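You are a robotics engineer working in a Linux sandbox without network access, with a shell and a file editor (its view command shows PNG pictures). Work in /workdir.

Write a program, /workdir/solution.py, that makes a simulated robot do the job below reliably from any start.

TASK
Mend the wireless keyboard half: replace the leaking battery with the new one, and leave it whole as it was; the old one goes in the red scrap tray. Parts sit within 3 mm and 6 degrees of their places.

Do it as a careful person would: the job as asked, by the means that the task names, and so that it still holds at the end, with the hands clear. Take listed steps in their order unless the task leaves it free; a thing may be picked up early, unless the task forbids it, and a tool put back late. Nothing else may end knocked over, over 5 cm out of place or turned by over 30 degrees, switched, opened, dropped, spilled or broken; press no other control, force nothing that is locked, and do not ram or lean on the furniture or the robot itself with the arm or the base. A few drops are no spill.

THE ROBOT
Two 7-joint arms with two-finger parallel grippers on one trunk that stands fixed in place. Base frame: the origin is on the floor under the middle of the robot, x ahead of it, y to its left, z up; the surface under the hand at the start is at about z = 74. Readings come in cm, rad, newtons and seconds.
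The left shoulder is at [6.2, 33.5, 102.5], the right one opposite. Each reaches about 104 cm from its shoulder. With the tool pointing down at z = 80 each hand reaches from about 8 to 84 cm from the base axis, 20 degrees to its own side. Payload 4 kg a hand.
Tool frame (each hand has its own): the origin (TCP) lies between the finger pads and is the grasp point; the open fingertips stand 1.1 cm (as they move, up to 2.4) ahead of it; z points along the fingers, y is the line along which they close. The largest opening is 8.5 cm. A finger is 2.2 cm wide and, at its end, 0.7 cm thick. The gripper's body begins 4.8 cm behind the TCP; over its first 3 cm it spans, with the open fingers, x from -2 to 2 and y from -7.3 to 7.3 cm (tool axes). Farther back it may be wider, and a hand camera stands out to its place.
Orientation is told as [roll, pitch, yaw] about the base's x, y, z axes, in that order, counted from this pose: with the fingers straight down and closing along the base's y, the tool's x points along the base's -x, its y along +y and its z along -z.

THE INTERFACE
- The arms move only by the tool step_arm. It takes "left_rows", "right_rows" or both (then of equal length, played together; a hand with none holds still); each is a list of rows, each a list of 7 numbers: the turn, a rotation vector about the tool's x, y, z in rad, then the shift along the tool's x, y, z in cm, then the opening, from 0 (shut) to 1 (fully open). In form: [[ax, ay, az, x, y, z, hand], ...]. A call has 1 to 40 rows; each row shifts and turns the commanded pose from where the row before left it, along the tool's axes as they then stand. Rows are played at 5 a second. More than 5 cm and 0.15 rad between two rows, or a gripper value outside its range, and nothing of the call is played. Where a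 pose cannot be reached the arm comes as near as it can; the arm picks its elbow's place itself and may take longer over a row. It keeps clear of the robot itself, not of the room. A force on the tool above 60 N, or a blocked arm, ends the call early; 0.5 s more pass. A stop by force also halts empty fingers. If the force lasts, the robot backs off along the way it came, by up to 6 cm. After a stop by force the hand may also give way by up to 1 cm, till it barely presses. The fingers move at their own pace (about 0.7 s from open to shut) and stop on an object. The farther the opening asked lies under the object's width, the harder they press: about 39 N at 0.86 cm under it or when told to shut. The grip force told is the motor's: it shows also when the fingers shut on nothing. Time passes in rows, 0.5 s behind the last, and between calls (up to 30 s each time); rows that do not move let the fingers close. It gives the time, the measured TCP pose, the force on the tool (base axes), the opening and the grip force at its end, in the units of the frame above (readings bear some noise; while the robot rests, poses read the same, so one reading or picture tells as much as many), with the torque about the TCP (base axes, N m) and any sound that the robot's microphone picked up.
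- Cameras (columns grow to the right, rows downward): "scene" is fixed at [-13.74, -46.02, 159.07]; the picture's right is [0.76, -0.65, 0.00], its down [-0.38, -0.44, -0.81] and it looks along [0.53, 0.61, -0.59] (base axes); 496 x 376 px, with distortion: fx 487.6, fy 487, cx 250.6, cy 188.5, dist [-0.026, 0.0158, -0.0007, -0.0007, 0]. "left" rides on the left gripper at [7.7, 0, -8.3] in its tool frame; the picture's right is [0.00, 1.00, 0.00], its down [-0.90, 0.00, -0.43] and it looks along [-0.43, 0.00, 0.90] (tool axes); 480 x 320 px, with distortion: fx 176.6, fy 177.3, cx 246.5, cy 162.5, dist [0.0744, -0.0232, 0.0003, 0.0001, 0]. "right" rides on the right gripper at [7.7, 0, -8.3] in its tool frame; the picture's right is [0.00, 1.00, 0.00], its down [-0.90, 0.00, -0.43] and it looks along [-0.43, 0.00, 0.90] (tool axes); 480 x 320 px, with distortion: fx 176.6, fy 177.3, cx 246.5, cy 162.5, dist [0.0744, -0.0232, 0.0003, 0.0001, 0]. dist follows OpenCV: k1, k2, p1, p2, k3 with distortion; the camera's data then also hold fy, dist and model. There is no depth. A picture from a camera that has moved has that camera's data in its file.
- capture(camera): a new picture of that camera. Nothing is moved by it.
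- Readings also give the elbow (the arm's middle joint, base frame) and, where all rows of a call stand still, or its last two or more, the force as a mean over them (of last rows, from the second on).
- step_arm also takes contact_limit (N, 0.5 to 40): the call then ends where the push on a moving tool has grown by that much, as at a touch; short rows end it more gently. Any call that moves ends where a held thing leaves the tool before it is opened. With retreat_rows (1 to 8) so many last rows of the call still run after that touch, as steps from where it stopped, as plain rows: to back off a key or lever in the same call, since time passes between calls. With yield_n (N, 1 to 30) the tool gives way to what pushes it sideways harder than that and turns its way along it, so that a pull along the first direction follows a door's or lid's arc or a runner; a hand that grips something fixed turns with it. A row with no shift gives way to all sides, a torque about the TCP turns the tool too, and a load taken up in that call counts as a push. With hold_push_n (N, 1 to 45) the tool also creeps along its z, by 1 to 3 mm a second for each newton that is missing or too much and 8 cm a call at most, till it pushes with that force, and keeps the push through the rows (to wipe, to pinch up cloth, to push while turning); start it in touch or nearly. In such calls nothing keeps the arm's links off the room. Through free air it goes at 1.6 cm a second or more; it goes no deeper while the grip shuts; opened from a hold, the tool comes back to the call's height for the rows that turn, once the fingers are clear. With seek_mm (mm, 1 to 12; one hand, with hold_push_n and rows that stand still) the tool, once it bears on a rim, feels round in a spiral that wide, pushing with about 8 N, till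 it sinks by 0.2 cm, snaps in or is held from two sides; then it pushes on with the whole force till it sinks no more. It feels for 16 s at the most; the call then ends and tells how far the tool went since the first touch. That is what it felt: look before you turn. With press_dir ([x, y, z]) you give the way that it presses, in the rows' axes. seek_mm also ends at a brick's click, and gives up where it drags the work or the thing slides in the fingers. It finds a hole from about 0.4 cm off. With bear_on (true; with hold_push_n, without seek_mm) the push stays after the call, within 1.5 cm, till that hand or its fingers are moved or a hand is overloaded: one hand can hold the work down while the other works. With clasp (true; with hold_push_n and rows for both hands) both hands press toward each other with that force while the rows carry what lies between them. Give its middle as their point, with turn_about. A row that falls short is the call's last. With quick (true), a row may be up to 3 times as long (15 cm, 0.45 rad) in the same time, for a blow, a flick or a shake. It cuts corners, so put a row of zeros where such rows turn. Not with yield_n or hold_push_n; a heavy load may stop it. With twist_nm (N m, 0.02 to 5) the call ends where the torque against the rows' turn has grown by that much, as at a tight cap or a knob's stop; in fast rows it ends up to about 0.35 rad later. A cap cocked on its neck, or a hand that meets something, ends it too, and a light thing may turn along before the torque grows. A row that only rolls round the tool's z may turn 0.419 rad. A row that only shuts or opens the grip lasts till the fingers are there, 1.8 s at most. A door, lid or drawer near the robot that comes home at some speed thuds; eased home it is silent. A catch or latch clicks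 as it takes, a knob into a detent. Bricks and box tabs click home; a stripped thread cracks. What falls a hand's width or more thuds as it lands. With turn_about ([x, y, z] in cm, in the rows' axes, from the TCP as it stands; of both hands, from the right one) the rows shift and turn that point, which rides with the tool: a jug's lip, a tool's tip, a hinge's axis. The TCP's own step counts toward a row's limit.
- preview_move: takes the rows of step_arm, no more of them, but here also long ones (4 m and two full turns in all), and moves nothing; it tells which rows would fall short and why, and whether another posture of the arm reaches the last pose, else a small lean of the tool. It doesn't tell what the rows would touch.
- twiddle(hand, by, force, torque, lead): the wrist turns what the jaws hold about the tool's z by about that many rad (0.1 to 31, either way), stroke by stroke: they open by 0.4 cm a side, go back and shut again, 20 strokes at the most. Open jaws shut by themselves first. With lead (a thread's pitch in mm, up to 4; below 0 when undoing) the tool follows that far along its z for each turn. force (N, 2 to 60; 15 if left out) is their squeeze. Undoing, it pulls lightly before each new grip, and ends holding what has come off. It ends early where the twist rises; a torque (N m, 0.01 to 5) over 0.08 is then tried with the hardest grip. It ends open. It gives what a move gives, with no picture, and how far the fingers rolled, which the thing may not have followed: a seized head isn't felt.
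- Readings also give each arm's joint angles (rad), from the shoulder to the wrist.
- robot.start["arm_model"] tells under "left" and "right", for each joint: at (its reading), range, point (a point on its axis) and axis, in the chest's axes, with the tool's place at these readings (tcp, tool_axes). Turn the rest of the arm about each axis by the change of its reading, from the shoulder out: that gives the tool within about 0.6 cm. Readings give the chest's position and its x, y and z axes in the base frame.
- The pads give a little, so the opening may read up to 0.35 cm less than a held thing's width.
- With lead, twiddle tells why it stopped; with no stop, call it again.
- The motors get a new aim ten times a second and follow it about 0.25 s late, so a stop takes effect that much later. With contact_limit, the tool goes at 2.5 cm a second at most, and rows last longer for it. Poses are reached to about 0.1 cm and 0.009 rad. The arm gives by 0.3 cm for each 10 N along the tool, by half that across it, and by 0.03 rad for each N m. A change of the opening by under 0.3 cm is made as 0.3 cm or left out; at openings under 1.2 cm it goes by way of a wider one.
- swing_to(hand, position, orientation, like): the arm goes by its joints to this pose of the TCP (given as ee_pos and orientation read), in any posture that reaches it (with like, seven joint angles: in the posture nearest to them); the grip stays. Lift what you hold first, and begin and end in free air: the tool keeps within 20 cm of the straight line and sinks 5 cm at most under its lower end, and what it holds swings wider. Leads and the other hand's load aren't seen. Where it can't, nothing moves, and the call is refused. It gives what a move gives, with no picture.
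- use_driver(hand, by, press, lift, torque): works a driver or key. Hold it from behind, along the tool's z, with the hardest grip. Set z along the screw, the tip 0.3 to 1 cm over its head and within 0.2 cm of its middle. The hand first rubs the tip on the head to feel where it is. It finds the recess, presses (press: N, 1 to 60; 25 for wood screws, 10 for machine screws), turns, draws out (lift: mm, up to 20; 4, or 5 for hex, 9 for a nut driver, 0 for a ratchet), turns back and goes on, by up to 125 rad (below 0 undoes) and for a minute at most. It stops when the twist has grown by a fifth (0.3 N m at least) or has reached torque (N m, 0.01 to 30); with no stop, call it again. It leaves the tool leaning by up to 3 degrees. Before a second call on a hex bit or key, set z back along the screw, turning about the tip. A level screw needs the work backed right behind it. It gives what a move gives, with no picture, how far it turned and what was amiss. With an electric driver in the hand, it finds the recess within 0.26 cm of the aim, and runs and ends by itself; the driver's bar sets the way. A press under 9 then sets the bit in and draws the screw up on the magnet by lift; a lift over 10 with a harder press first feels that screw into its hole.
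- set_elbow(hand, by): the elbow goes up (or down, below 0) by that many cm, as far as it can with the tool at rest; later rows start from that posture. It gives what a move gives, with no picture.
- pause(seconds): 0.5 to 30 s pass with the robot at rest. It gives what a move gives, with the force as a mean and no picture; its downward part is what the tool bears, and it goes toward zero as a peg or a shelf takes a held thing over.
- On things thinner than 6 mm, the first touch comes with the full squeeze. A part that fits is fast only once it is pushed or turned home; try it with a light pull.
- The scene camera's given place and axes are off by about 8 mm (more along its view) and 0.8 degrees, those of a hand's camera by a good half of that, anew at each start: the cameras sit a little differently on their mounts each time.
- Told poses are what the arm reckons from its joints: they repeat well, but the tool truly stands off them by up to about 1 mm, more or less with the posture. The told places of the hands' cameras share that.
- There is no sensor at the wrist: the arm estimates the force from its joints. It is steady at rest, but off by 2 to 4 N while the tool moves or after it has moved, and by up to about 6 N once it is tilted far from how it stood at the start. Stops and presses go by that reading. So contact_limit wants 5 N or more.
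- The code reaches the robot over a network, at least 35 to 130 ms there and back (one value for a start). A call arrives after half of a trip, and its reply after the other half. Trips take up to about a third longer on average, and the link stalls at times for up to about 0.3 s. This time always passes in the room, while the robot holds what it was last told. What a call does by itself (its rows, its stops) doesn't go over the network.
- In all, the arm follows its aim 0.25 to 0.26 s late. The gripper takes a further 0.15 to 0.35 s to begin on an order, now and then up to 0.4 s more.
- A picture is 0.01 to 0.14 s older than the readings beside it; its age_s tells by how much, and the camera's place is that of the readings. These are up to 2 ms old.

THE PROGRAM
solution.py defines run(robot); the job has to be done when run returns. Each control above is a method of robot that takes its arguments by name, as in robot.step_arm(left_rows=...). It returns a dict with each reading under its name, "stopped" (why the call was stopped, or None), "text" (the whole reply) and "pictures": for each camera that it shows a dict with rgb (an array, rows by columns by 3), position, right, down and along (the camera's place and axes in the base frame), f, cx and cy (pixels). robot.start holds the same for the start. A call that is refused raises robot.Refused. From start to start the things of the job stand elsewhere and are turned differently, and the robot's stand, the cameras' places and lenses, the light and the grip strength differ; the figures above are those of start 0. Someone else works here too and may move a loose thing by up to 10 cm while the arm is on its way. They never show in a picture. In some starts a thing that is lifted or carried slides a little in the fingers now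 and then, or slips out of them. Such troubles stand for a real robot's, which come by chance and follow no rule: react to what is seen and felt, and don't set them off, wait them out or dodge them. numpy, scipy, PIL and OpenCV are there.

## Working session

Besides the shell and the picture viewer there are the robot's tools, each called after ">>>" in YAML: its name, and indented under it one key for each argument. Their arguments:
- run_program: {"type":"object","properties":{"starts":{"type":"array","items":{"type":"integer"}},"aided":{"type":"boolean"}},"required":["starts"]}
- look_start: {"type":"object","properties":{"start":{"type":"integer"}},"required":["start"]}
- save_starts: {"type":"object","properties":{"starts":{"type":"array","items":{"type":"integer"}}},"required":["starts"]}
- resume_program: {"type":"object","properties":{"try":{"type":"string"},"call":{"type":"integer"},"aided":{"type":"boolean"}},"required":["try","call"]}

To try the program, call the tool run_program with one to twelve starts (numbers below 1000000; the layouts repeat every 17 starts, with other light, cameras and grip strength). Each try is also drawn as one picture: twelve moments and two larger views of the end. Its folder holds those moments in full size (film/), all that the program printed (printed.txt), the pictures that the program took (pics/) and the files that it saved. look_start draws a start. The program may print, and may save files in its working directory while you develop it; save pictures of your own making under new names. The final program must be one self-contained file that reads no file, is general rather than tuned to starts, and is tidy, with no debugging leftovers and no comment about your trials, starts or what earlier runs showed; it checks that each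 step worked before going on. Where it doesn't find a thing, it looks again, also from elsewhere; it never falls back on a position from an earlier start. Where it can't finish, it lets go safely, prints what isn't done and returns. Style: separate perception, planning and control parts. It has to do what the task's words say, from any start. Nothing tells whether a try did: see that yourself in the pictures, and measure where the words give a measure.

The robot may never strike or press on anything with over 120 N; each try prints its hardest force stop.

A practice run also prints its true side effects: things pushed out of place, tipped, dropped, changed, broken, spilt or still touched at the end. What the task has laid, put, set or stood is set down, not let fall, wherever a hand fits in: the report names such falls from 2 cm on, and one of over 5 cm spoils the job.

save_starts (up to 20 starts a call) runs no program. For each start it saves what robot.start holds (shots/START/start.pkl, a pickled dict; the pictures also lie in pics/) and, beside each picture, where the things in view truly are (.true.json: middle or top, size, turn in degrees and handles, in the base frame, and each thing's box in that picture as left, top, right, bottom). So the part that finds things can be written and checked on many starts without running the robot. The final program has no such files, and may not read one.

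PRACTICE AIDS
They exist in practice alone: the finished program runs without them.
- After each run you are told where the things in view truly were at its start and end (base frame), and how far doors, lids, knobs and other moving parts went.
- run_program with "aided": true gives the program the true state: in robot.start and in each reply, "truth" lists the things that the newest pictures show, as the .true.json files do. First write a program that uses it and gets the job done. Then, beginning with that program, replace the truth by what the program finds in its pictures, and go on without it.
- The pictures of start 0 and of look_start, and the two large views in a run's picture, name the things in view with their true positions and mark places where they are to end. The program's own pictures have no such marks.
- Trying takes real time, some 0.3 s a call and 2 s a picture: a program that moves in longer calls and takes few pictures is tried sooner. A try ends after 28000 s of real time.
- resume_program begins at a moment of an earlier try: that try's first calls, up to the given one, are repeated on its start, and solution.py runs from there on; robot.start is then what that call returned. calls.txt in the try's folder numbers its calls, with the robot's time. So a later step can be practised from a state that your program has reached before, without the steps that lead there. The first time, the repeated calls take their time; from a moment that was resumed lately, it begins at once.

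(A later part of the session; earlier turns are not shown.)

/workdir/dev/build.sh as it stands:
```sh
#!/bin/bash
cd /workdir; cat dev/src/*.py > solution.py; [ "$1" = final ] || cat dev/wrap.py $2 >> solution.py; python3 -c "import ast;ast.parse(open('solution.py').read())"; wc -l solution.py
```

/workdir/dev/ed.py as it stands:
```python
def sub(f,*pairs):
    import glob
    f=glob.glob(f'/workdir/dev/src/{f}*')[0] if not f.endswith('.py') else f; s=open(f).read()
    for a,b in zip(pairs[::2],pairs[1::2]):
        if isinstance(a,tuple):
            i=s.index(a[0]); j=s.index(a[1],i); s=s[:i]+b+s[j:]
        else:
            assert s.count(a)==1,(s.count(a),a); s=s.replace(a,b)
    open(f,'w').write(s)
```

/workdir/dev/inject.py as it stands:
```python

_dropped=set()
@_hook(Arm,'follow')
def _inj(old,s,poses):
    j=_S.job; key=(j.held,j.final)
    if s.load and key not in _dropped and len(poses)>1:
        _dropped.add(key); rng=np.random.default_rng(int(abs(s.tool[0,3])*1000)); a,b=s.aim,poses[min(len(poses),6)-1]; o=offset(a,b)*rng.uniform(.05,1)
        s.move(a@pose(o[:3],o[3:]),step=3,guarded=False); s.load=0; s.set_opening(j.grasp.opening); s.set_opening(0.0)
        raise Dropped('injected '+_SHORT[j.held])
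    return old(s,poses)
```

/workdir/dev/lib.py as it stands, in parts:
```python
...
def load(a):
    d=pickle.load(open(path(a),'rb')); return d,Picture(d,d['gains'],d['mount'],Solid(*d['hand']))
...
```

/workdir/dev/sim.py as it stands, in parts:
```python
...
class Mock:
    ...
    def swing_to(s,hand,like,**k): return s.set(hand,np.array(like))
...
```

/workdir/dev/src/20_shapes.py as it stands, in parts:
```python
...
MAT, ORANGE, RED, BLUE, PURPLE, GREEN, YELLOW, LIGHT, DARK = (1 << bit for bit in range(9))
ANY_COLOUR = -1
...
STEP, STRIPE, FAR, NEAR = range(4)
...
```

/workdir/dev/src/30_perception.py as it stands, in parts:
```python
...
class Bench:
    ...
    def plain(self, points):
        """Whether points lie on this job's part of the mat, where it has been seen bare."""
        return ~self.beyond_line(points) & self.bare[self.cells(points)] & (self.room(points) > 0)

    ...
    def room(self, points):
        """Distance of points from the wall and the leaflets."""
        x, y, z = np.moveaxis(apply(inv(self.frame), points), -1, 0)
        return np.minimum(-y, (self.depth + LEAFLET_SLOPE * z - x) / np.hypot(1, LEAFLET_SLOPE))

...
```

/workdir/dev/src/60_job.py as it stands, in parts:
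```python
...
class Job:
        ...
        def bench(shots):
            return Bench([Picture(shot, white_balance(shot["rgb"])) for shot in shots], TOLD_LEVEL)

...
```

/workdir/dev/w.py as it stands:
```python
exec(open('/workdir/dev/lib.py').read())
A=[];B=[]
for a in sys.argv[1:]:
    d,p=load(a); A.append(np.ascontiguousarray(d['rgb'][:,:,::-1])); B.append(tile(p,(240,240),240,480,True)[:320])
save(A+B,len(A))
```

```bash
cd /workdir/dev; export OMP_NUM_THREADS=1 OPENBLAS_NUM_THREADS=1; python3 tum.py '020_start10/t242' '020_start10/t316'; cp m.png m2.png; python3 -c "
import pickle;print(pickle.load(open('../runs/020_start10/t242.pkl','rb'))['pics'])" > /tmp/p.txt; cat /tmp/p.txt; python3 w.py $(tr -d '[],' < /tmp/p.txt | cut -d' ' -f1,2 | sed 's/\([0-9]\+\)/020_start10:\1/g'); python3 -c "
import cv2,numpy as np
a=cv2.imread('m.png');b=cv2.imread('m2.png')[:240]; cv2.imwrite('m.png',np.vstack([np.pad(a,((0,0),(0,240),(0,0))),b]))"
```

```text
020_start10/t242 old true 90 off 1 tilt 4 [-8.05 -9.88 -1.91] ev [0.92 1.12 0. 0.29]
020_start10/t316 old true 90 off 12 tilt 91 [ 5.52 -8.43 -1.15] ev [0.63 0.38 0.86 0.09]
[226, 228, 238, 242]
```

View /workdir/dev/m.png

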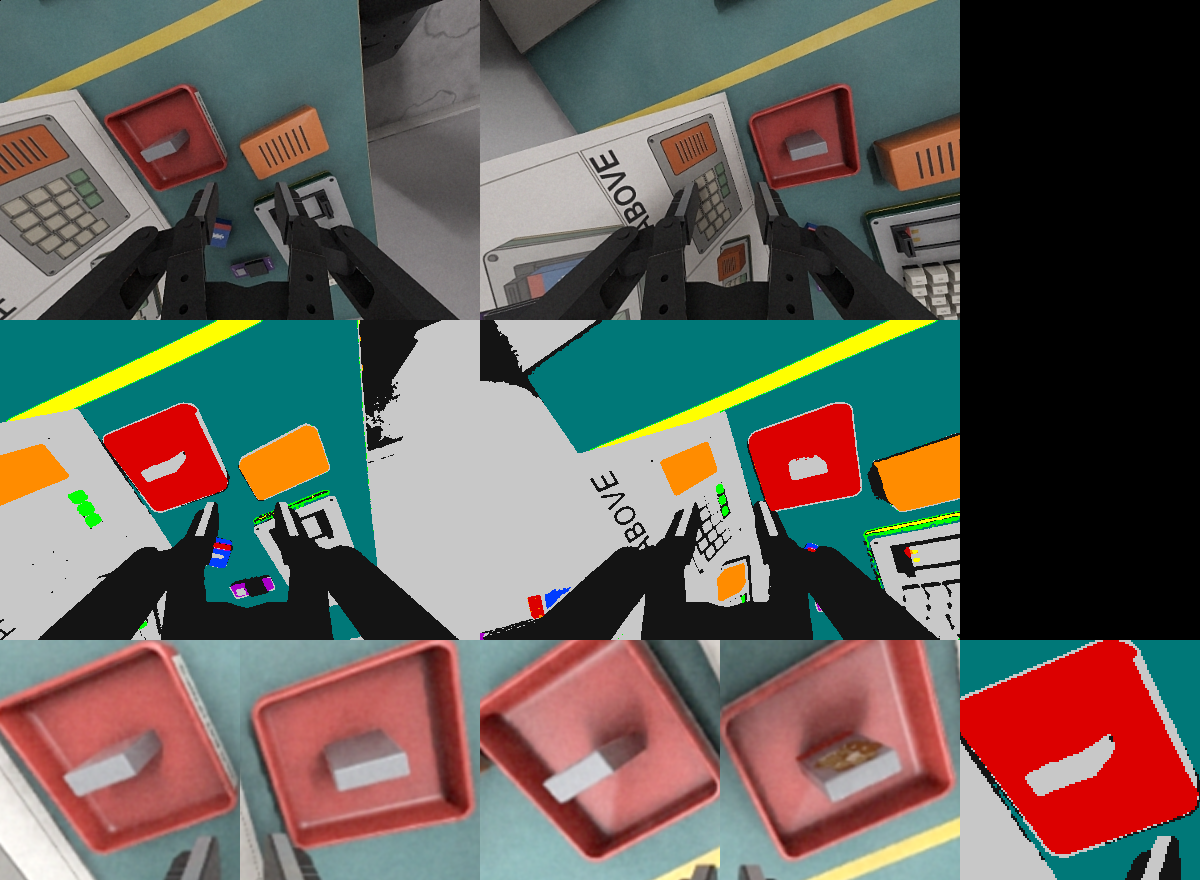

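```bash
cd /workdir/dev; python3 - <<'E'
from ed import sub
sub('30','(self.room(points) > 0)','(self.room(points) > 2)',
'background[(background == 0) & ~bench.plain(ground)] = ANY_COLOUR','background = np.where(background, background, np.where(bench.plain(ground), YELLOW, ANY_COLOUR))',
'LEAST_EVIDENCE = 0.25 ','LEAST_EVIDENCE = 0.3  ')
E
export OMP_NUM_THREADS=1 OPENBLAS_NUM_THREADS=1; python3 tum.py '020_start10/t[23]*' '020_start10/t195'; ./build.sh x dev/inject.py
```

```text
020_start10/t242 old true 90 off 1
020_start10/t266 old true 90 off 12
020_start10/t292 old true 90 off 15
020_start10/t316 old true 90 off 12
020_start10/t336 old true 90 off 21
020_start10/t373 old true 90 off 21
020_start10/t195 old true 47 off 0 tilt 47 [-0.01 -0.24 0.09] ev [0.63 0.89 1.01 0.96]
1769 solution.py
```

>>> run_program:
  starts: [4,11,14,16]
  aided: true

```text
start 4: the program ran to its end; ended at 252 s after 142 calls; force stops 0; side effects: wh guard is still touched; picture: runs/021_start4/film.png
truly, at the start (base frame, cm): wireless keyboard half middle [36.4, 25.1, 75.5], turned -79.0 degrees; new battery middle [47.5, 21.1, 74.5], turned -5.0 degrees; controller guard middle [37.5, 19.6, 77.1], turned -79.0 degrees; red scrap tray top [45.0, 5.0, 74.4], turned -90.0 degrees; red scrap tray middle [45.0, 5.0, 75.2], turned -90.0 degrees; macro pad board middle [36.8, -17.0, 76.4], turned -89.0 degrees; four-key switch plate middle [46.2, -17.0, 75.7], turned -91.0 degrees; board rest middle [41.5, -17.0, 74.7], turned -90.0 degrees; battery leaflet middle [63.6, 20.0, 87.3], turned -90.0 degrees
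truly, at the end (base frame, cm): wireless keyboard half middle [36.4, 25.1, 75.5], turned -79.0 degrees; new battery middle [47.5, 21.1, 74.5], turned -5.0 degrees; controller board middle [37.5, 19.6, 77.3], turned -79.0 degrees; controller guard middle [33.1, 9.2, 100.9], turned 114.0 degrees; leaking battery middle [37.5, 19.6, 76.2], turned -79.0 degrees; red scrap tray top [45.0, 5.0, 74.4], turned -90.0 degrees; macro pad leaflet middle [63.7, -35.5, 87.3], turned -90.0 degrees; red scrap tray middle [45.0, 5.0, 75.2], turned -90.0 degrees; macro pad base middle [45.0, -37.5, 75.7], turned -90.0 degrees; macro pad board middle [36.8, -17.0, 76.4], turned -89.0 degrees; four-key switch plate middle [46.2, -17.0, 75.7], turned -91.0 degrees; board rest middle [41.5, -17.0, 74.7], turned -90.0 degrees; battery leaflet middle [63.6, 20.0, 87.3], turned -90.0 degrees
Stopped: it found no way there; nothing moved. Not done: take the guard off; take the controller board off; put the leaking battery in the scrap tray; put the new battery in; click the controller board back on; click the guard back on.
CRASH

start 11: the program ran to its end; ended at 2235 s after 1387 calls; force stops 0; side effects: none; picture: runs/021_start11/film.png
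truly, at the start (base frame, cm): wireless keyboard half middle [54.1, 21.6, 75.5], turned -100.0 degrees; new battery middle [49.5, 36.1, 74.5], turned 46.0 degrees; controller guard middle [53.1, 16.1, 77.1], turned -100.0 degrees; red scrap tray top [55.0, 5.0, 74.4], turned -90.0 degrees; macro pad board middle [46.8, -17.0, 76.4], turned -89.0 degrees; board rest middle [51.5, -17.0, 74.7], turned -90.0 degrees; red scrap tray middle [55.0, 5.0, 75.2], turned -90.0 degrees; four-key switch plate middle [56.2, -17.0, 75.7], turned -91.0 degrees; battery leaflet middle [72.2, 21.9, 87.3], turned -90.0 degrees
truly, at the end (base frame, cm): wireless keyboard half middle [54.1, 21.6, 75.5], turned -100.0 degrees; new battery middle [53.2, 16.1, 76.2], turned -100.0 degrees; controller board middle [38.7, 4.2, 74.7], turned -16.0 degrees; controller guard middle [44.4, 8.5, 75.4], turned -132.0 degrees; leaking battery middle [54.9, 5.0, 74.9], turned -92.0 degrees; red scrap tray top [54.9, 5.1, 74.4], turned -90.0 degrees; red scrap tray middle [54.9, 5.1, 75.2], turned -90.0 degrees; macro pad board middle [46.8, -17.0, 76.4], turned -89.0 degrees; board rest middle [51.5, -17.0, 74.7], turned -90.0 degrees; four-key switch plate middle [56.2, -17.0, 75.7], turned -91.0 degrees; macro pad base middle [55.0, -37.5, 75.7], turned -90.0 degrees; macro pad leaflet middle [73.7, -35.5, 87.3], turned -90.0 degrees; battery leaflet middle [72.2, 21.9, 87.3], turned -90.0 degrees
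Stopped: the controller board did not end in its place. Not done: click the controller board back on; click the guard back on.

start 14: the program ran to its end; ended at 2403 s after 1522 calls; force stops 0; side effects: none; picture: runs/021_start14/film.png
truly, at the start (base frame, cm): wireless keyboard half middle [47.6, 23.2, 75.5], turned -96.0 degrees; new battery middle [58.1, 28.4, 74.5], turned 82.0 degrees; controller guard middle [47.1, 17.6, 77.1], turned -96.0 degrees; red scrap tray top [55.0, 5.0, 74.4], turned -90.0 degrees; red scrap tray middle [55.0, 5.0, 75.2], turned -90.0 degrees; macro pad board middle [46.8, -17.0, 76.4], turned -89.0 degrees; board rest middle [51.5, -17.0, 74.7], turned -90.0 degrees; four-key switch plate middle [56.2, -17.0, 75.7], turned -91.0 degrees; battery leaflet middle [73.4, 22.0, 87.3], turned -90.0 degrees
truly, at the end (base frame, cm): wireless keyboard half middle [46.5, 23.5, 75.5], turned -103.0 degrees; new battery middle [44.8, 16.5, 76.5], turned -96.0 degrees; controller board middle [57.5, 17.7, 74.7], turned -97.0 degrees; controller guard middle [42.5, -0.2, 75.4], turned 146.0 degrees; leaking battery middle [55.0, 4.6, 74.9], turned -90.0 degrees; red scrap tray top [55.0, 5.0, 74.4], turned -90.0 degrees; red scrap tray middle [55.0, 5.0, 75.2], turned -90.0 degrees; macro pad base middle [55.0, -37.5, 75.7], turned -90.0 degrees; macro pad leaflet middle [73.7, -35.5, 87.3], turned -90.0 degrees; battery leaflet middle [73.4, 22.0, 87.3], turned -90.0 degrees; four-key switch plate middle [56.2, -17.0, 75.7], turned -91.0 degrees; macro pad board middle [46.8, -17.0, 76.4], turned -89.0 degrees; board rest middle [51.5, -17.0, 74.7], turned -90.0 degrees
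Stopped: the new battery did not go into its seat. Not done: put the new battery in; click the controller board back on; click the guard back on.

start 16: the program ran to its end; ended at 757 s after 447 calls; force stops 0; side effects: none; picture: runs/021_start16/film.png
truly, at the start (base frame, cm): wireless keyboard half middle [50.9, 22.1, 75.5], turned -118.0 degrees; new battery middle [53.8, 37.2, 74.5], turned -44.0 degrees; controller guard middle [48.3, 17.2, 77.1], turned -118.0 degrees; red scrap tray top [55.0, 5.0, 74.4], turned -90.0 degrees; macro pad board middle [46.8, -17.0, 76.4], turned -89.0 degrees; board rest middle [51.5, -17.0, 74.7], turned -90.0 degrees; red scrap tray middle [55.0, 5.0, 75.2], turned -90.0 degrees; four-key switch plate middle [56.2, -17.0, 75.7], turned -91.0 degrees; battery leaflet middle [71.8, 17.6, 87.3], turned -89.0 degrees
truly, at the end (base frame, cm): wireless keyboard half middle [50.9, 22.1, 75.5], turned -118.0 degrees; new battery middle [53.8, 37.2, 74.5], turned -44.0 degrees; controller board middle [57.9, 13.8, 74.7], turned -119.0 degrees; controller guard middle [40.1, 5.0, 75.4], turned -144.0 degrees; leaking battery middle [55.2, 11.1, 74.5], turned 82.0 degrees; red scrap tray top [55.0, 4.7, 74.4], turned -90.0 degrees; red scrap tray middle [55.0, 4.7, 75.2], turned -90.0 degrees; battery leaflet middle [71.8, 17.6, 87.3], turned -89.0 degrees; four-key switch plate middle [56.2, -17.0, 75.7], turned -91.0 degrees; board rest middle [51.5, -17.0, 74.7], turned -90.0 degrees; macro pad base middle [55.0, -37.5, 75.7], turned -90.0 degrees; macro pad board middle [46.8, -17.0, 76.4], turned -89.0 degrees; macro pad leaflet middle [73.7, -35.5, 87.3], turned -90.0 degrees
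Stopped: the hand met something over the leaking battery. Not done: put the leaking battery in the scrap tray; put the new battery in; click the controller board back on; click the guard back on.
```

```bash
cd /workdir/dev; cat > ts.sh <<'E'
#!/bin/bash
# compact account of tumbles
grep -E "!!|grasp |STEP|elbow/swing|leant" /workdir/runs/$1/log.txt | grep -v unmeasured | awk -v a=${2:-0} -v b=${3:-9999} '$1>=a&&$1<=b{$2="";print}' | sed -E 's/swing_to.*/SWING/; s/!! //; s/TUMBLED/T/; s/grasp [a-z]* lean ([0-9]*) axis (.) stance ([0-9]*) tool ([0-9]*) gap 0.([0-9]*) final (.).*/g\4\/\1 a\2>\3 \5\6/; s/Setback (the )?//; s/(leaking|new) battery|controller board/X/; s/ [0-9]+s$//; s/Dropped injected/DROP/; s/tilt ([0-9]+) true /\1:/; s/MOVED ([a-z]+).*/MV \1/; s/([0-9]\.[0-9])[0-9]/\1/g; s/\[ /[/; s/  */ /g' | cut -c1-70 | uniq -f1 | tr '\n' ';'; echo
E
chmod +x ts.sh; for s in 4 11 14 16; do echo == $s; ./ts.sh 021_start$s; done
```

```text
== 4
27 views of the keyboard do not agree;75 STEP guard -;75 g0/0 a0>0 65F;89 DROP guard;114 T guard [-0.1 0.2 0.0] 178:180;114 g35/55 a0>90 65F;142 CRASH ~^^^^^^;
== 11
24 STEP guard -;24 g0/0 a0>0 65F;39 DROP guard;40 MV guard;67 T guard [-0.0 0.1 0.0] 29:29;67 g17/12 a1>0 65F;116 T guard [-0.0 0.1 0. ] 0:0;116 STEP board -;116 g0/0 a0>0 65F;132 DROP board;159 T board [2.4 1.5 0.5] 169:5;159 g35/55 a0>90 65F;173 MV board;174 fingers did not shut on the X;195 T board [-0.0 0.2 0.0] 8:6;195 g5/12 a0>0 65F;236 T board [-0.1 0.3 -0.0] 0:0;236 STEP old tray;236 g0/0 a0>0 65T;250 DROP old;276 T old [-0.0 0.1 -0.0] 44:46;276 g20/24 a1>0 65T;326 T old [-0.0 0.2 0.1] 4:0;326 STEP new kb;326 g0/0 a0>0 65T;340 DROP new;371 T new [-0.0 0.1 0.1] 176:180;371 g31/55 a1>90 65F;388 DROP new;417 T new [-0.0 0.1 0.1] 178:180;417 g44/45 a0>90 65F;473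 T new [-0.0 0.2 0.0] 90:90;484 g55/35 a0>0 65F;549 T new [0.0 0.2 0.0] 0:0;560 g0/0 a0>0 65T;588 STEP board kb;588 g0/0 a0>0 65T;593 MV board;594 X has moved;594 g0/0 a0>0 65T;608 DROP board;630 T board [0. 0.1 -0.0] 179:180;630 g1/0 a0>180 65F;680 T board [-0.1 0.1 -0.0] 179:180;691 g1/0 a0>180 65F;748 T board [-0. 0.1 -0.0] 179:180;759 g35/55 a0>90 65F;787 MV board;828 T board [0. 0.0 -0.0] 176:180;840 g42/45 a0>90 65F;876 MV board;905 T board [-0.1 0.0 -0. ] 177:180;905 g32/55 a0>90 65F;929 MV board;965 T board [0.0 0.3 0.0] 150:151;976 g25/35 a0>90 65F;997 MV board;1021 T board [0.0 0.1 0.0] 176:180;1032 g31/55 a0>90 65F;1066 MV board;1097 T board [0.0 0.1 0.0] 178:180;1107 g34/55 a0>90 65F;1137 MV board;1173 T board [-0.0 0.2 0.0] 153:155;1184 g18/45 a0>90 65F;1206 MV board;1232 T board [-0.1 0.2 -0.0] 176:180;1244 g31/55 a0>90 65F;1277 MV board;1307 T board [0.0 0.1 0.0] 176:180;1318 g32/55 a0>90 65F;1326 MV board;1327 fingers did not shut on the X;1348 T board [-0.0 0.1 0.0] 179:180;1360 g36/55 a0>90 65F;1385 MV board;1386 Unfinished the X did not end in its place;
== 14
24 views of the keyboard do not agree;49 STEP guard -;49 g0/0 a0>0 65F;64 DROP guard;93 T guard [0.0 0.2 0.1] 177:180;93 g33/55 a0>90 65F;158 T guard [-0.0 0.1 0.0] 90:90;158 g45/45 a0>0 65F;211 T guard [-0. 0.1 0.1] 179:179;211 g34/55 a0>90 65F;276 T guard [-0.0 0.1 0.0] 91:90;276 g46/45 a0>0 65F;338 T guard [0.0 0.1 0.1] 178:180;338 g44/45 a0>90 65F;403 T guard [-0.1 0.1 0.0] 91:90;403 g46/45 a0>0 65F;464 T guard [0.0 0.1 0.1] 177:180;464 g42/45 a0>90 65F;529 T guard [-0.0 0.1 0.0] 91:90;529 g46/45 a0>0 65F;582 T guard [-0.0 0.1 0.1] 176:180;582 g46/45 a0>90 65F;647 T guard [-0.0 0.1 0.0] 91:90;647 g46/45 a0>0 65F;709 T guard [-0.0 0.2 0.4] 12:0;709 g12/0 a0>0 65F;724 MV guard;755 T guard [-0.0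 0.1 0.0] 0:0;755 STEP board -;755 g1/0 a0>0 65F;761 g0/0 a0>0 65F;770 DROP board;797 T board [-0.0 0.1 0.0] 39:36;797 g15/24 a0>0 65F;847 T board [-0.0 0.2 -0.0] 0:0;847 STEP old tray;847 g0/0 a0>0 65T;861 DROP old;890 T old [-0.0 0.2 0.1] 37:39;890 g13/24 a1>0 65T;897 MV guard;939 T old [-0.5 0.6 0.4] 18:0;939 STEP new kb;939 g0/0 a0>0 65T;955 DROP new;984 T new [-0.0 0.1 0.0] 0:0;984 g0/0 a0>0 65T;1043 X did not go into its seat;1514 Unfinished the X did not go into its seat;1518 DROP new;1520 MV new;
== 16
23 STEP guard -;23 g0/0 a0>0 65F;41 DROP guard;74 T guard [0.0 -0.0 0.0] 179:180;74 g44/45 a1>90 65F;134 T guard [0.1 -0.0 0.0] 91:90;134 g46/45 a1>0 65F;194 T guard [0.0 0. 0.0] 0:0;194 STEP board -;194 g0/0 a0>0 65F;211 DROP board;242 T board [0.1 0.0 0.1] 32:30;242 g20/12 a0>0 65F;300 T board [0.1 -0.0 0.0] 0:0;300 STEP old tray;300 g0/0 a0>0 65T;306 MV guard;314 DROP old;344 T old [0.0 -0.0 0.1] 44:42;344 g16/55 a1>0 65T;361 Dropped a part slipped out of the fingers;362 MV old;383 T old [0.1 0.0 0.0] 0:0;383 g0/0 a0>0 3T;390 hand met something over the X;391 g0/0 a0>0 3T;395 hand met something over the X;396 g0/0 a0>0 3T;400 hand met something over the X;401 g0/0 a0>0 3T;405 hand met something over the X;406 g0/0 a0>0 3T;410 hand met something over the X;411 g0/0 a0>0 3T;415 hand met something over the X;416 g0/0 a0>0 3T;421 hand met something over the X;422 g0/0 a0>0 3T;426 hand met something over the X;427 g0/0 a0>0 3T;431 hand met something over the X;432 g0/0 a0>0 3T;436 hand met something over the X;437 g0/0 a0>0 3T;441 hand met something over the X;442 g0/0 a0>0 3T;446 hand met something over the X;446 Unfinished the hand met something over the X;
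```

```bash
cd /workdir && wc -l dev/src/*.py && cat dev/build.sh && cat dev/src/10_geometry.py dev/src/20_shapes.py
```

```text
  132 dev/src/10_geometry.py
  187 dev/src/20_shapes.py
  515 dev/src/30_perception.py
  401 dev/src/40_planning.py
  128 dev/src/50_control.py
  319 dev/src/60_job.py
 1682 total
#!/bin/bash
cd /workdir; cat dev/src/*.py > solution.py; [ "$1" = final ] || cat dev/wrap.py $2 >> solution.py; python3 -c "import ast;ast.parse(open('solution.py').read())"; wc -l solution.py
"""Replace the leaking battery of a wireless keyboard half.

One arm does the job under its own hand camera: guard off, controller board off,
old battery into the scrap tray, new battery in, board and guard back till they click.

Parts of this file: geometry, shapes, perception, planning, control, the job.
Lengths are in cm, angles in rad, and a pose is a 4 x 4 matrix.
"""
import functools
import itertools
from dataclasses import dataclass
from typing import NamedTuple

import cv2
import numpy as np
from numpy.linalg import inv, norm
from scipy.optimize import least_squares
from scipy.spatial.transform import Rotation


class Setback(Exception):
    """A step went wrong in a way that another attempt may mend."""


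class Unfinished(Exception):
    """The job cannot be carried on."""


# =============================================================================
# Geometry
# =============================================================================

UP = np.array([0.0, 0.0, 1.0])
FINGERS_DOWN = np.diag([-1.0, 1.0, -1.0, 1.0])


def pose(position=(0, 0, 0), turn=(0, 0, 0)):
    """A pose from a position and a rotation vector, or a stack from stacks of them."""
    position, turn = np.broadcast_arrays(position, turn)
    result = np.zeros(position.shape[:-1] + (4, 4))
    result[..., :3, :3] = Rotation.from_rotvec(np.array(turn, float)).as_matrix()
    result[..., :3, 3] = position
    result[..., 3, 3] = 1
    return result


def yawed(angle):
    return pose(turn=(0, 0, angle))


def raised(place, by):
    return pose((0, 0, by)) @ place


def apply(place, points):
    return np.asarray(points) @ place[:3, :3].T + place[:3, 3]


def tilt(place):
    return np.arccos(np.clip(place[2, 2], -1, 1))


def offset(origin, place):
    """Shift and rotation vector of one pose in the axes of another, as six numbers."""
    relative = inv(origin) @ place
    return np.r_[relative[:3, 3], Rotation.from_matrix(relative[:3, :3]).as_rotvec()]


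def near(first, second, distance, angle):
    apart = offset(first, second)
    return norm(apart[:3]) < distance and norm(apart[3:]) < angle


def wrapped(angle):
    return (angle + np.pi) % (2 * np.pi) - np.pi


def lean_and_yaw(place):
    """Split an orientation into a yaw followed by a lean about a level axis."""
    axis = np.cross(UP, place[:3, 2])
    lean = axis * np.arctan2(norm(axis), place[2, 2]) / max(norm(axis), 1e-9)
    upright = pose(turn=-lean) @ place
    return lean, np.arctan2(upright[1, 0], upright[0, 0])


def block(x0, x1, y0, y1, z0, z1):
    """A box as its lowest and its highest corner."""
    return np.sort([[x0, y0, z0], [x1, y1, z1]], axis=0).astype(np.float32)


def block_points(box, spacing):
    """A grid of points through a box, corners included."""
    axes = [np.linspace(low, high, 2 + int((high - low) / spacing)) for low, high in box.T]
    return np.stack(np.meshgrid(*axes), axis=-1).reshape(-1, 3)


def block_distance(box, points):
    """Distance of points from a box, below zero inside it."""
    beyond = np.maximum(box[0] - points, points - box[1])
    return norm(np.maximum(beyond, 0), axis=-1) + np.minimum(beyond.max(axis=-1), 0)


class Solid(NamedTuple):
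    place: np.ndarray
    boxes: list
    colours: int = 0


def cast(boxes, places, eye, rays):
    """Where rays first meet boxes at each of many places.

    Returns the distance (inf if never), x and y there, and whether the ray comes from above.
    """
    back = inv(places).astype(np.float32)
    origin = (back[:, :3, :3] @ eye.astype(np.float32) + back[:, :3, 3])[:, :, None]
    heading = back[:, :3, :3] @ rays.T.astype(np.float32)
    slowness = 1 / np.where(heading == 0, np.float32(1e-9), heading)
    distance = np.full((len(places), len(rays)), np.inf, np.float32)
    for low, high in boxes:
        first, second = (low[:, None] - origin) * slowness, (high[:, None] - origin) * slowness
        enter, leave = np.minimum(first, second).max(axis=1), np.maximum(first, second).min(axis=1)
        distance = np.where((0 < enter) & (enter < leave) & (enter < distance), enter, distance)
    met = origin[:, :2] + heading[:, :2] * np.minimum(distance, 1e3)[:, None]
    return distance, met[:, 0], met[:, 1], heading[:, 2] < 0


def first_hit(eye, rays, solids):
    """How far each ray gets among solids, and the colours of what it meets."""
    distances = [np.full(len(rays), 1e3)] + [cast(solid.boxes, solid.place[None], eye, rays)[0][0] for solid in solids]
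    return np.min(distances, axis=0), np.array([0] + [solid.colours for solid in solids])[np.argmin(distances, axis=0)]


# =============================================================================
# Shapes: what the things and the hand look like
# =============================================================================
# A thing's origin is the middle of its foot. Its y points to the battery's red
# end, the board's chip and the keyboard's red mark.

MAT, ORANGE, RED, BLUE, PURPLE, GREEN, YELLOW, LIGHT, DARK = (1 << bit for bit in range(9))
ANY_COLOUR = -1

# Kinds of edge: a colour step, a thin stripe, and steps that count only on a side
# that is turned away from the camera or toward it.
STEP, STRIPE, FAR, NEAR = range(4)

# Weights of red, green and blue that make a feature brighter than what lies round it.
PALE, BLACK = (1, 0, 0), (-0.6, -0.3, -0.1)
ORANGE_TINT, RED_TINT, BLUE_TINT, PURPLE_TINT = (1, -0.3, -0.7), (1, -0.7, -0.3), (-0.3, -0.7, 1), (0.4, -1, 0.6)


class Patch(NamedTuple):
    """An area of a thing as seen from above; later patches cover earlier ones."""
    area: tuple
    colours: int
    tolerated: int
    least_share: float
    weight: float = 1.0


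@dataclass(frozen=True, eq=False)
class Shape:
    name: str
    size: tuple
    boxes: list
    patches: list            # the body first
    cues: tuple              # numbers of the patches at whose colours a search for it begins
    edges: np.ndarray        # rows of point, outward direction, tint and kind
    seat: float = 0.0        # height of its foot when it sits in the keyboard
    grip: float = 0.0        # height of the fingertips over its foot when it is held
    symmetry: int = 1
    clicks: bool = False

    def corners(self, place):
        x, y, z = self.size
        return apply(place, block_points(block(-x / 2, x / 2, -y / 2, y / 2, 0, z), np.inf))

    def turned(self, turn):
        """The change of pose that turns it about its middle."""
        middle = self.size[2] / 2 * UP
        return pose(middle, turn) @ pose(-middle)


def outline(x0, x1, y0, y1, z, tint, kind=STEP, sides="WESN", spacing=0.2, trim=0.2):
    """Edge samples along the sides of a rectangle (W, E at x0, x1; S, N at y0, y1)."""
    def along(low, high):
        count = max(1, round((high - low - 2 * trim) / spacing))
        return low + trim + (np.arange(count) + 0.5) / count * (high - low - 2 * trim)

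    samples = {"W": [(x0, y, z, -1, 0) for y in along(y0, y1)],
               "E": [(x1, y, z, 1, 0) for y in along(y0, y1)],
               "S": [(x, y0, z, 0, -1) for x in along(x0, x1)],
               "N": [(x, y1, z, 0, 1) for x in along(x0, x1)]}
    return [(*sample, 0, *tint, kind) for side in sides for sample in samples[side]]


def stripe(half_length, y, z, tint):
    """Edge samples of a thin stripe across a thing, and of its two ends."""
    return (outline(-half_length, half_length, y, y, z, tint, STRIPE, "N")
            + outline(-half_length, half_length, y, y, z, tint, STEP, "WE"))


def dot(x, y, z, radius, tint):
    ways = [(np.cos(angle), np.sin(angle)) for angle in np.arange(10) * np.pi / 5]
    return [(x + radius * dx, y + radius * dy, z, dx, dy, 0, *tint, STEP) for dx, dy in ways]


def battery_edges(tint):
    return np.vstack([outline(-1.5, 1.5, 1.3, 2.2, 1.1, RED_TINT),
                      outline(-1.5, 1.5, -2.2, 1.3, 1.1, tint, FAR, "WES"),
                      outline(-1.5, 1.5, -2.2, 1.3, 1.1, PALE, NEAR, "WES"),
                      outline(-1.5, 1.5, -2.2, 2.2, 0.12, tint, NEAR, spacing=0.6)])


SEAT_X = 5.6
SLOT_PITCH = 0.7
TRAY_FLOOR = 0.4
TRAY_HALF_WIDTH = 4.1

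KEYBOARD = Shape(
    "keyboard", (17.6, 10.4, 3.1),
    boxes=[block(-8.8, 8.8, -5.2, 5.2, 0, 1.7), block(-8, 1.35, -2.4, 4.2, 1.7, 3.1),
           block(-4.2, 1.35, -4.3, -2.4, 1.7, 3.1),
           block(4.25, 6.95, -3.3, -2.7, 1.7, 3), block(4.25, 6.95, 2.7, 3.3, 1.7, 3)],
    patches=[Patch((-9, 9, -6, 6), LIGHT, DARK | GREEN | YELLOW | ORANGE, 0.45),
             Patch((-4.3, 1.4, -4.4, -2.3), GREEN, LIGHT | DARK | MAT, 0.05, 2),
             Patch((3.7, 7.5, -3.5, 3.5), DARK | ORANGE | PURPLE | BLUE | RED | YELLOW, LIGHT, 0.2, 2)],
    cues=(1, 0),
    edges=np.vstack([outline(-8.81, 8.81, -5.21, 5.21, 1.7, PALE, spacing=0.4, trim=0.9)]
                    + [dot(x, y, 1.71, 0.2, BLACK) for x in (-8.3, 8.3) for y in (-4.7, 4.7)]))

GUARD = Shape(
    "guard", (4.6, 7.8, 2.8),
    boxes=[block(-2.3, 2.3, -3.9, 3.9, 0, 2.8)],
    patches=[Patch((-3, 3, -4, 4), ORANGE, RED, 0.7)],
    cues=(0,),
    edges=np.vstack([outline(-2.27, 2.27, -3.88, 3.88, 2.8, ORANGE_TINT, FAR, spacing=0.3, trim=0.5),
                     outline(-2.27, 2.27, -3.88, 3.88, 0.1, ORANGE_TINT, NEAR, spacing=0.6, trim=0.5)]
                    + [stripe(1.4, SLOT_PITCH * slot, 2.83, BLACK) for slot in range(-3, 4)]),
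    seat=1.7, grip=0.95, symmetry=2, clicks=True)

BOARD = Shape(
    "controller board", (3.0, 6.6, 1.35),
    boxes=[block(-1.5, 1.5, -3.3, 3.3, 0.74, 0.9), block(-1.4, 1.4, -2.2, 0.8, 0.9, 1.35),
           block(-0.7, 0.7, 1.1, 2.5, 0.9, 1.07)],
    patches=[Patch((-2, 2, -4, 4), PURPLE, LIGHT | BLUE, 0.25, 3),
             Patch((-2, 2, 0, 4), PURPLE, LIGHT | BLUE | DARK, 0.15, 3),
             Patch((-2, 2, -2.21, 0.81), DARK, LIGHT | PURPLE, 0.0),
             Patch((-0.71, 0.71, 1.09, 2.51), LIGHT | DARK, 0, 0.4, 2)],
    cues=(1, 0),
    edges=np.vstack([outline(-1.5, 1.5, -3.29, -2.2, 0.9, PURPLE_TINT, STEP, "WES"),
                     outline(-1.5, 1.5, 0.8, 3.29, 0.9, PURPLE_TINT, STEP, "WEN"),
                     outline(-0.7, 0.7, 1.15, 2.5, 1.1, PALE, spacing=0.15),
                     stripe(1.0, -2.9, 0.92, PALE), stripe(1.0, 2.9, 0.92, PALE)]),
    seat=2.6, grip=0.33, clicks=True)

RED_BAND = Patch((-1.49, 1.49, 1.3, 2.19), RED, PURPLE | DARK | LIGHT, 0.3, 2)

NEW_BATTERY = Shape(
    "new battery", (3.0, 4.4, 1.1),
    boxes=[block(-1.5, 1.5, -2.2, 2.2, 0, 1.1)],
    patches=[Patch((-2, 2, -3, 3), BLUE, LIGHT, 0.35), RED_BAND,
             Patch((-0.9, 1.1, -0.5, 0.5), BLUE | LIGHT | DARK, 0, 0.7)],
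    cues=(0,),
    edges=battery_edges(BLUE_TINT),
    seat=1.7, grip=0.38)

OLD_BATTERY = Shape(
    "leaking battery", (3.0, 4.4, 1.1),
    boxes=NEW_BATTERY.boxes,
    patches=[Patch((-2, 2, -3, 3), LIGHT | DARK | ORANGE | YELLOW, 0, 0.4), RED_BAND,
             Patch((-1.3, 1.3, -2.1, 0.3), ORANGE | YELLOW, LIGHT | DARK, 0.08, 2)],
    cues=(2, 1),
    edges=battery_edges(RED_TINT),
    seat=1.7, grip=0.38)

TRAY = Shape(
    "scrap tray", (9.0, 9.0, 2.4),
    boxes=[block(-4.5, 4.5, -4.5, 4.5, 0, TRAY_FLOOR)]
    + [block(side * TRAY_HALF_WIDTH, side * 4.5, -4.5, 4.5, 0, 2.4) for side in (-1, 1)]
    + [block(-4.5, 4.5, side * TRAY_HALF_WIDTH, side * 4.5, 0, 2.4) for side in (-1, 1)],
    patches=[Patch((-5, 5, -5, 5), RED, DARK | LIGHT, 0.55)],
    cues=(0,),
    edges=np.vstack([outline(-4.5, 4.5, -4.5, 4.5, z, RED_TINT, kind, spacing=0.5, trim=1.0)
                     for z, kind in ((2.4, FAR), (0.1, NEAR))]),
    symmetry=4)

PARTS = (GUARD, BOARD, OLD_BATTERY, NEW_BATTERY)

FULL_OPENING = 8.5
PAD_HALF_WIDTH = 1.1


def fingertip(width):
    """How far the fingertips stand ahead of the TCP at this opening."""
    return np.sqrt(5.75 ** 2 - (width / 2 - 0.55) ** 2) - 3.3


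def finger_boxes(width):
    """Fingertips, pads and linkage in the tool's axes."""
    tip, inner, pad = fingertip(width), width / 2, PAD_HALF_WIDTH
    return [box for side in (-1, 1) for box in (
        block(-pad, pad, side * inner, side * (inner + 0.7), tip - 0.6, tip),
        block(-pad, pad, side * inner, side * (inner + 1.4), tip - 3.75, tip - 0.6),
        block(-0.8, 0.8, side * inner, side * (inner + 2.2), tip - 3.75, tip - 2.4),
        block(-2, 2, side * (inner - 0.3), side * (inner + 3.2), -4.8, tip - 3.6),
        block(-2, 2, side * inner, side * (6.2 + 0.15 * width), -9, -3),
        block(-3.7, 3.7, 0, side * 3.7, -9, -6))]


@functools.lru_cache(maxsize=64)
def hand_points(width, spacing):
    """Points through fingers, hand camera, the housings behind it and the wrist, in the tool's axes."""
    wrist = [block(0, 9.8, -1.4, 1.4, -11.4, -7.8), block(0, 8.1, -4.5, 4.5, -17, -13.5),
             block(-5.4, 0, -1.7, 1.7, -12, -8.5), block(-3.5, 3.5, -3.5, 3.5, -26, -9),
             block(-5.5, 5.5, -5.5, 5.5, -35, -24)]
    return np.vstack([block_points(box, spacing) for box in finger_boxes(width)]
                     + [block_points(box, 3 * spacing) for box in wrist])
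```

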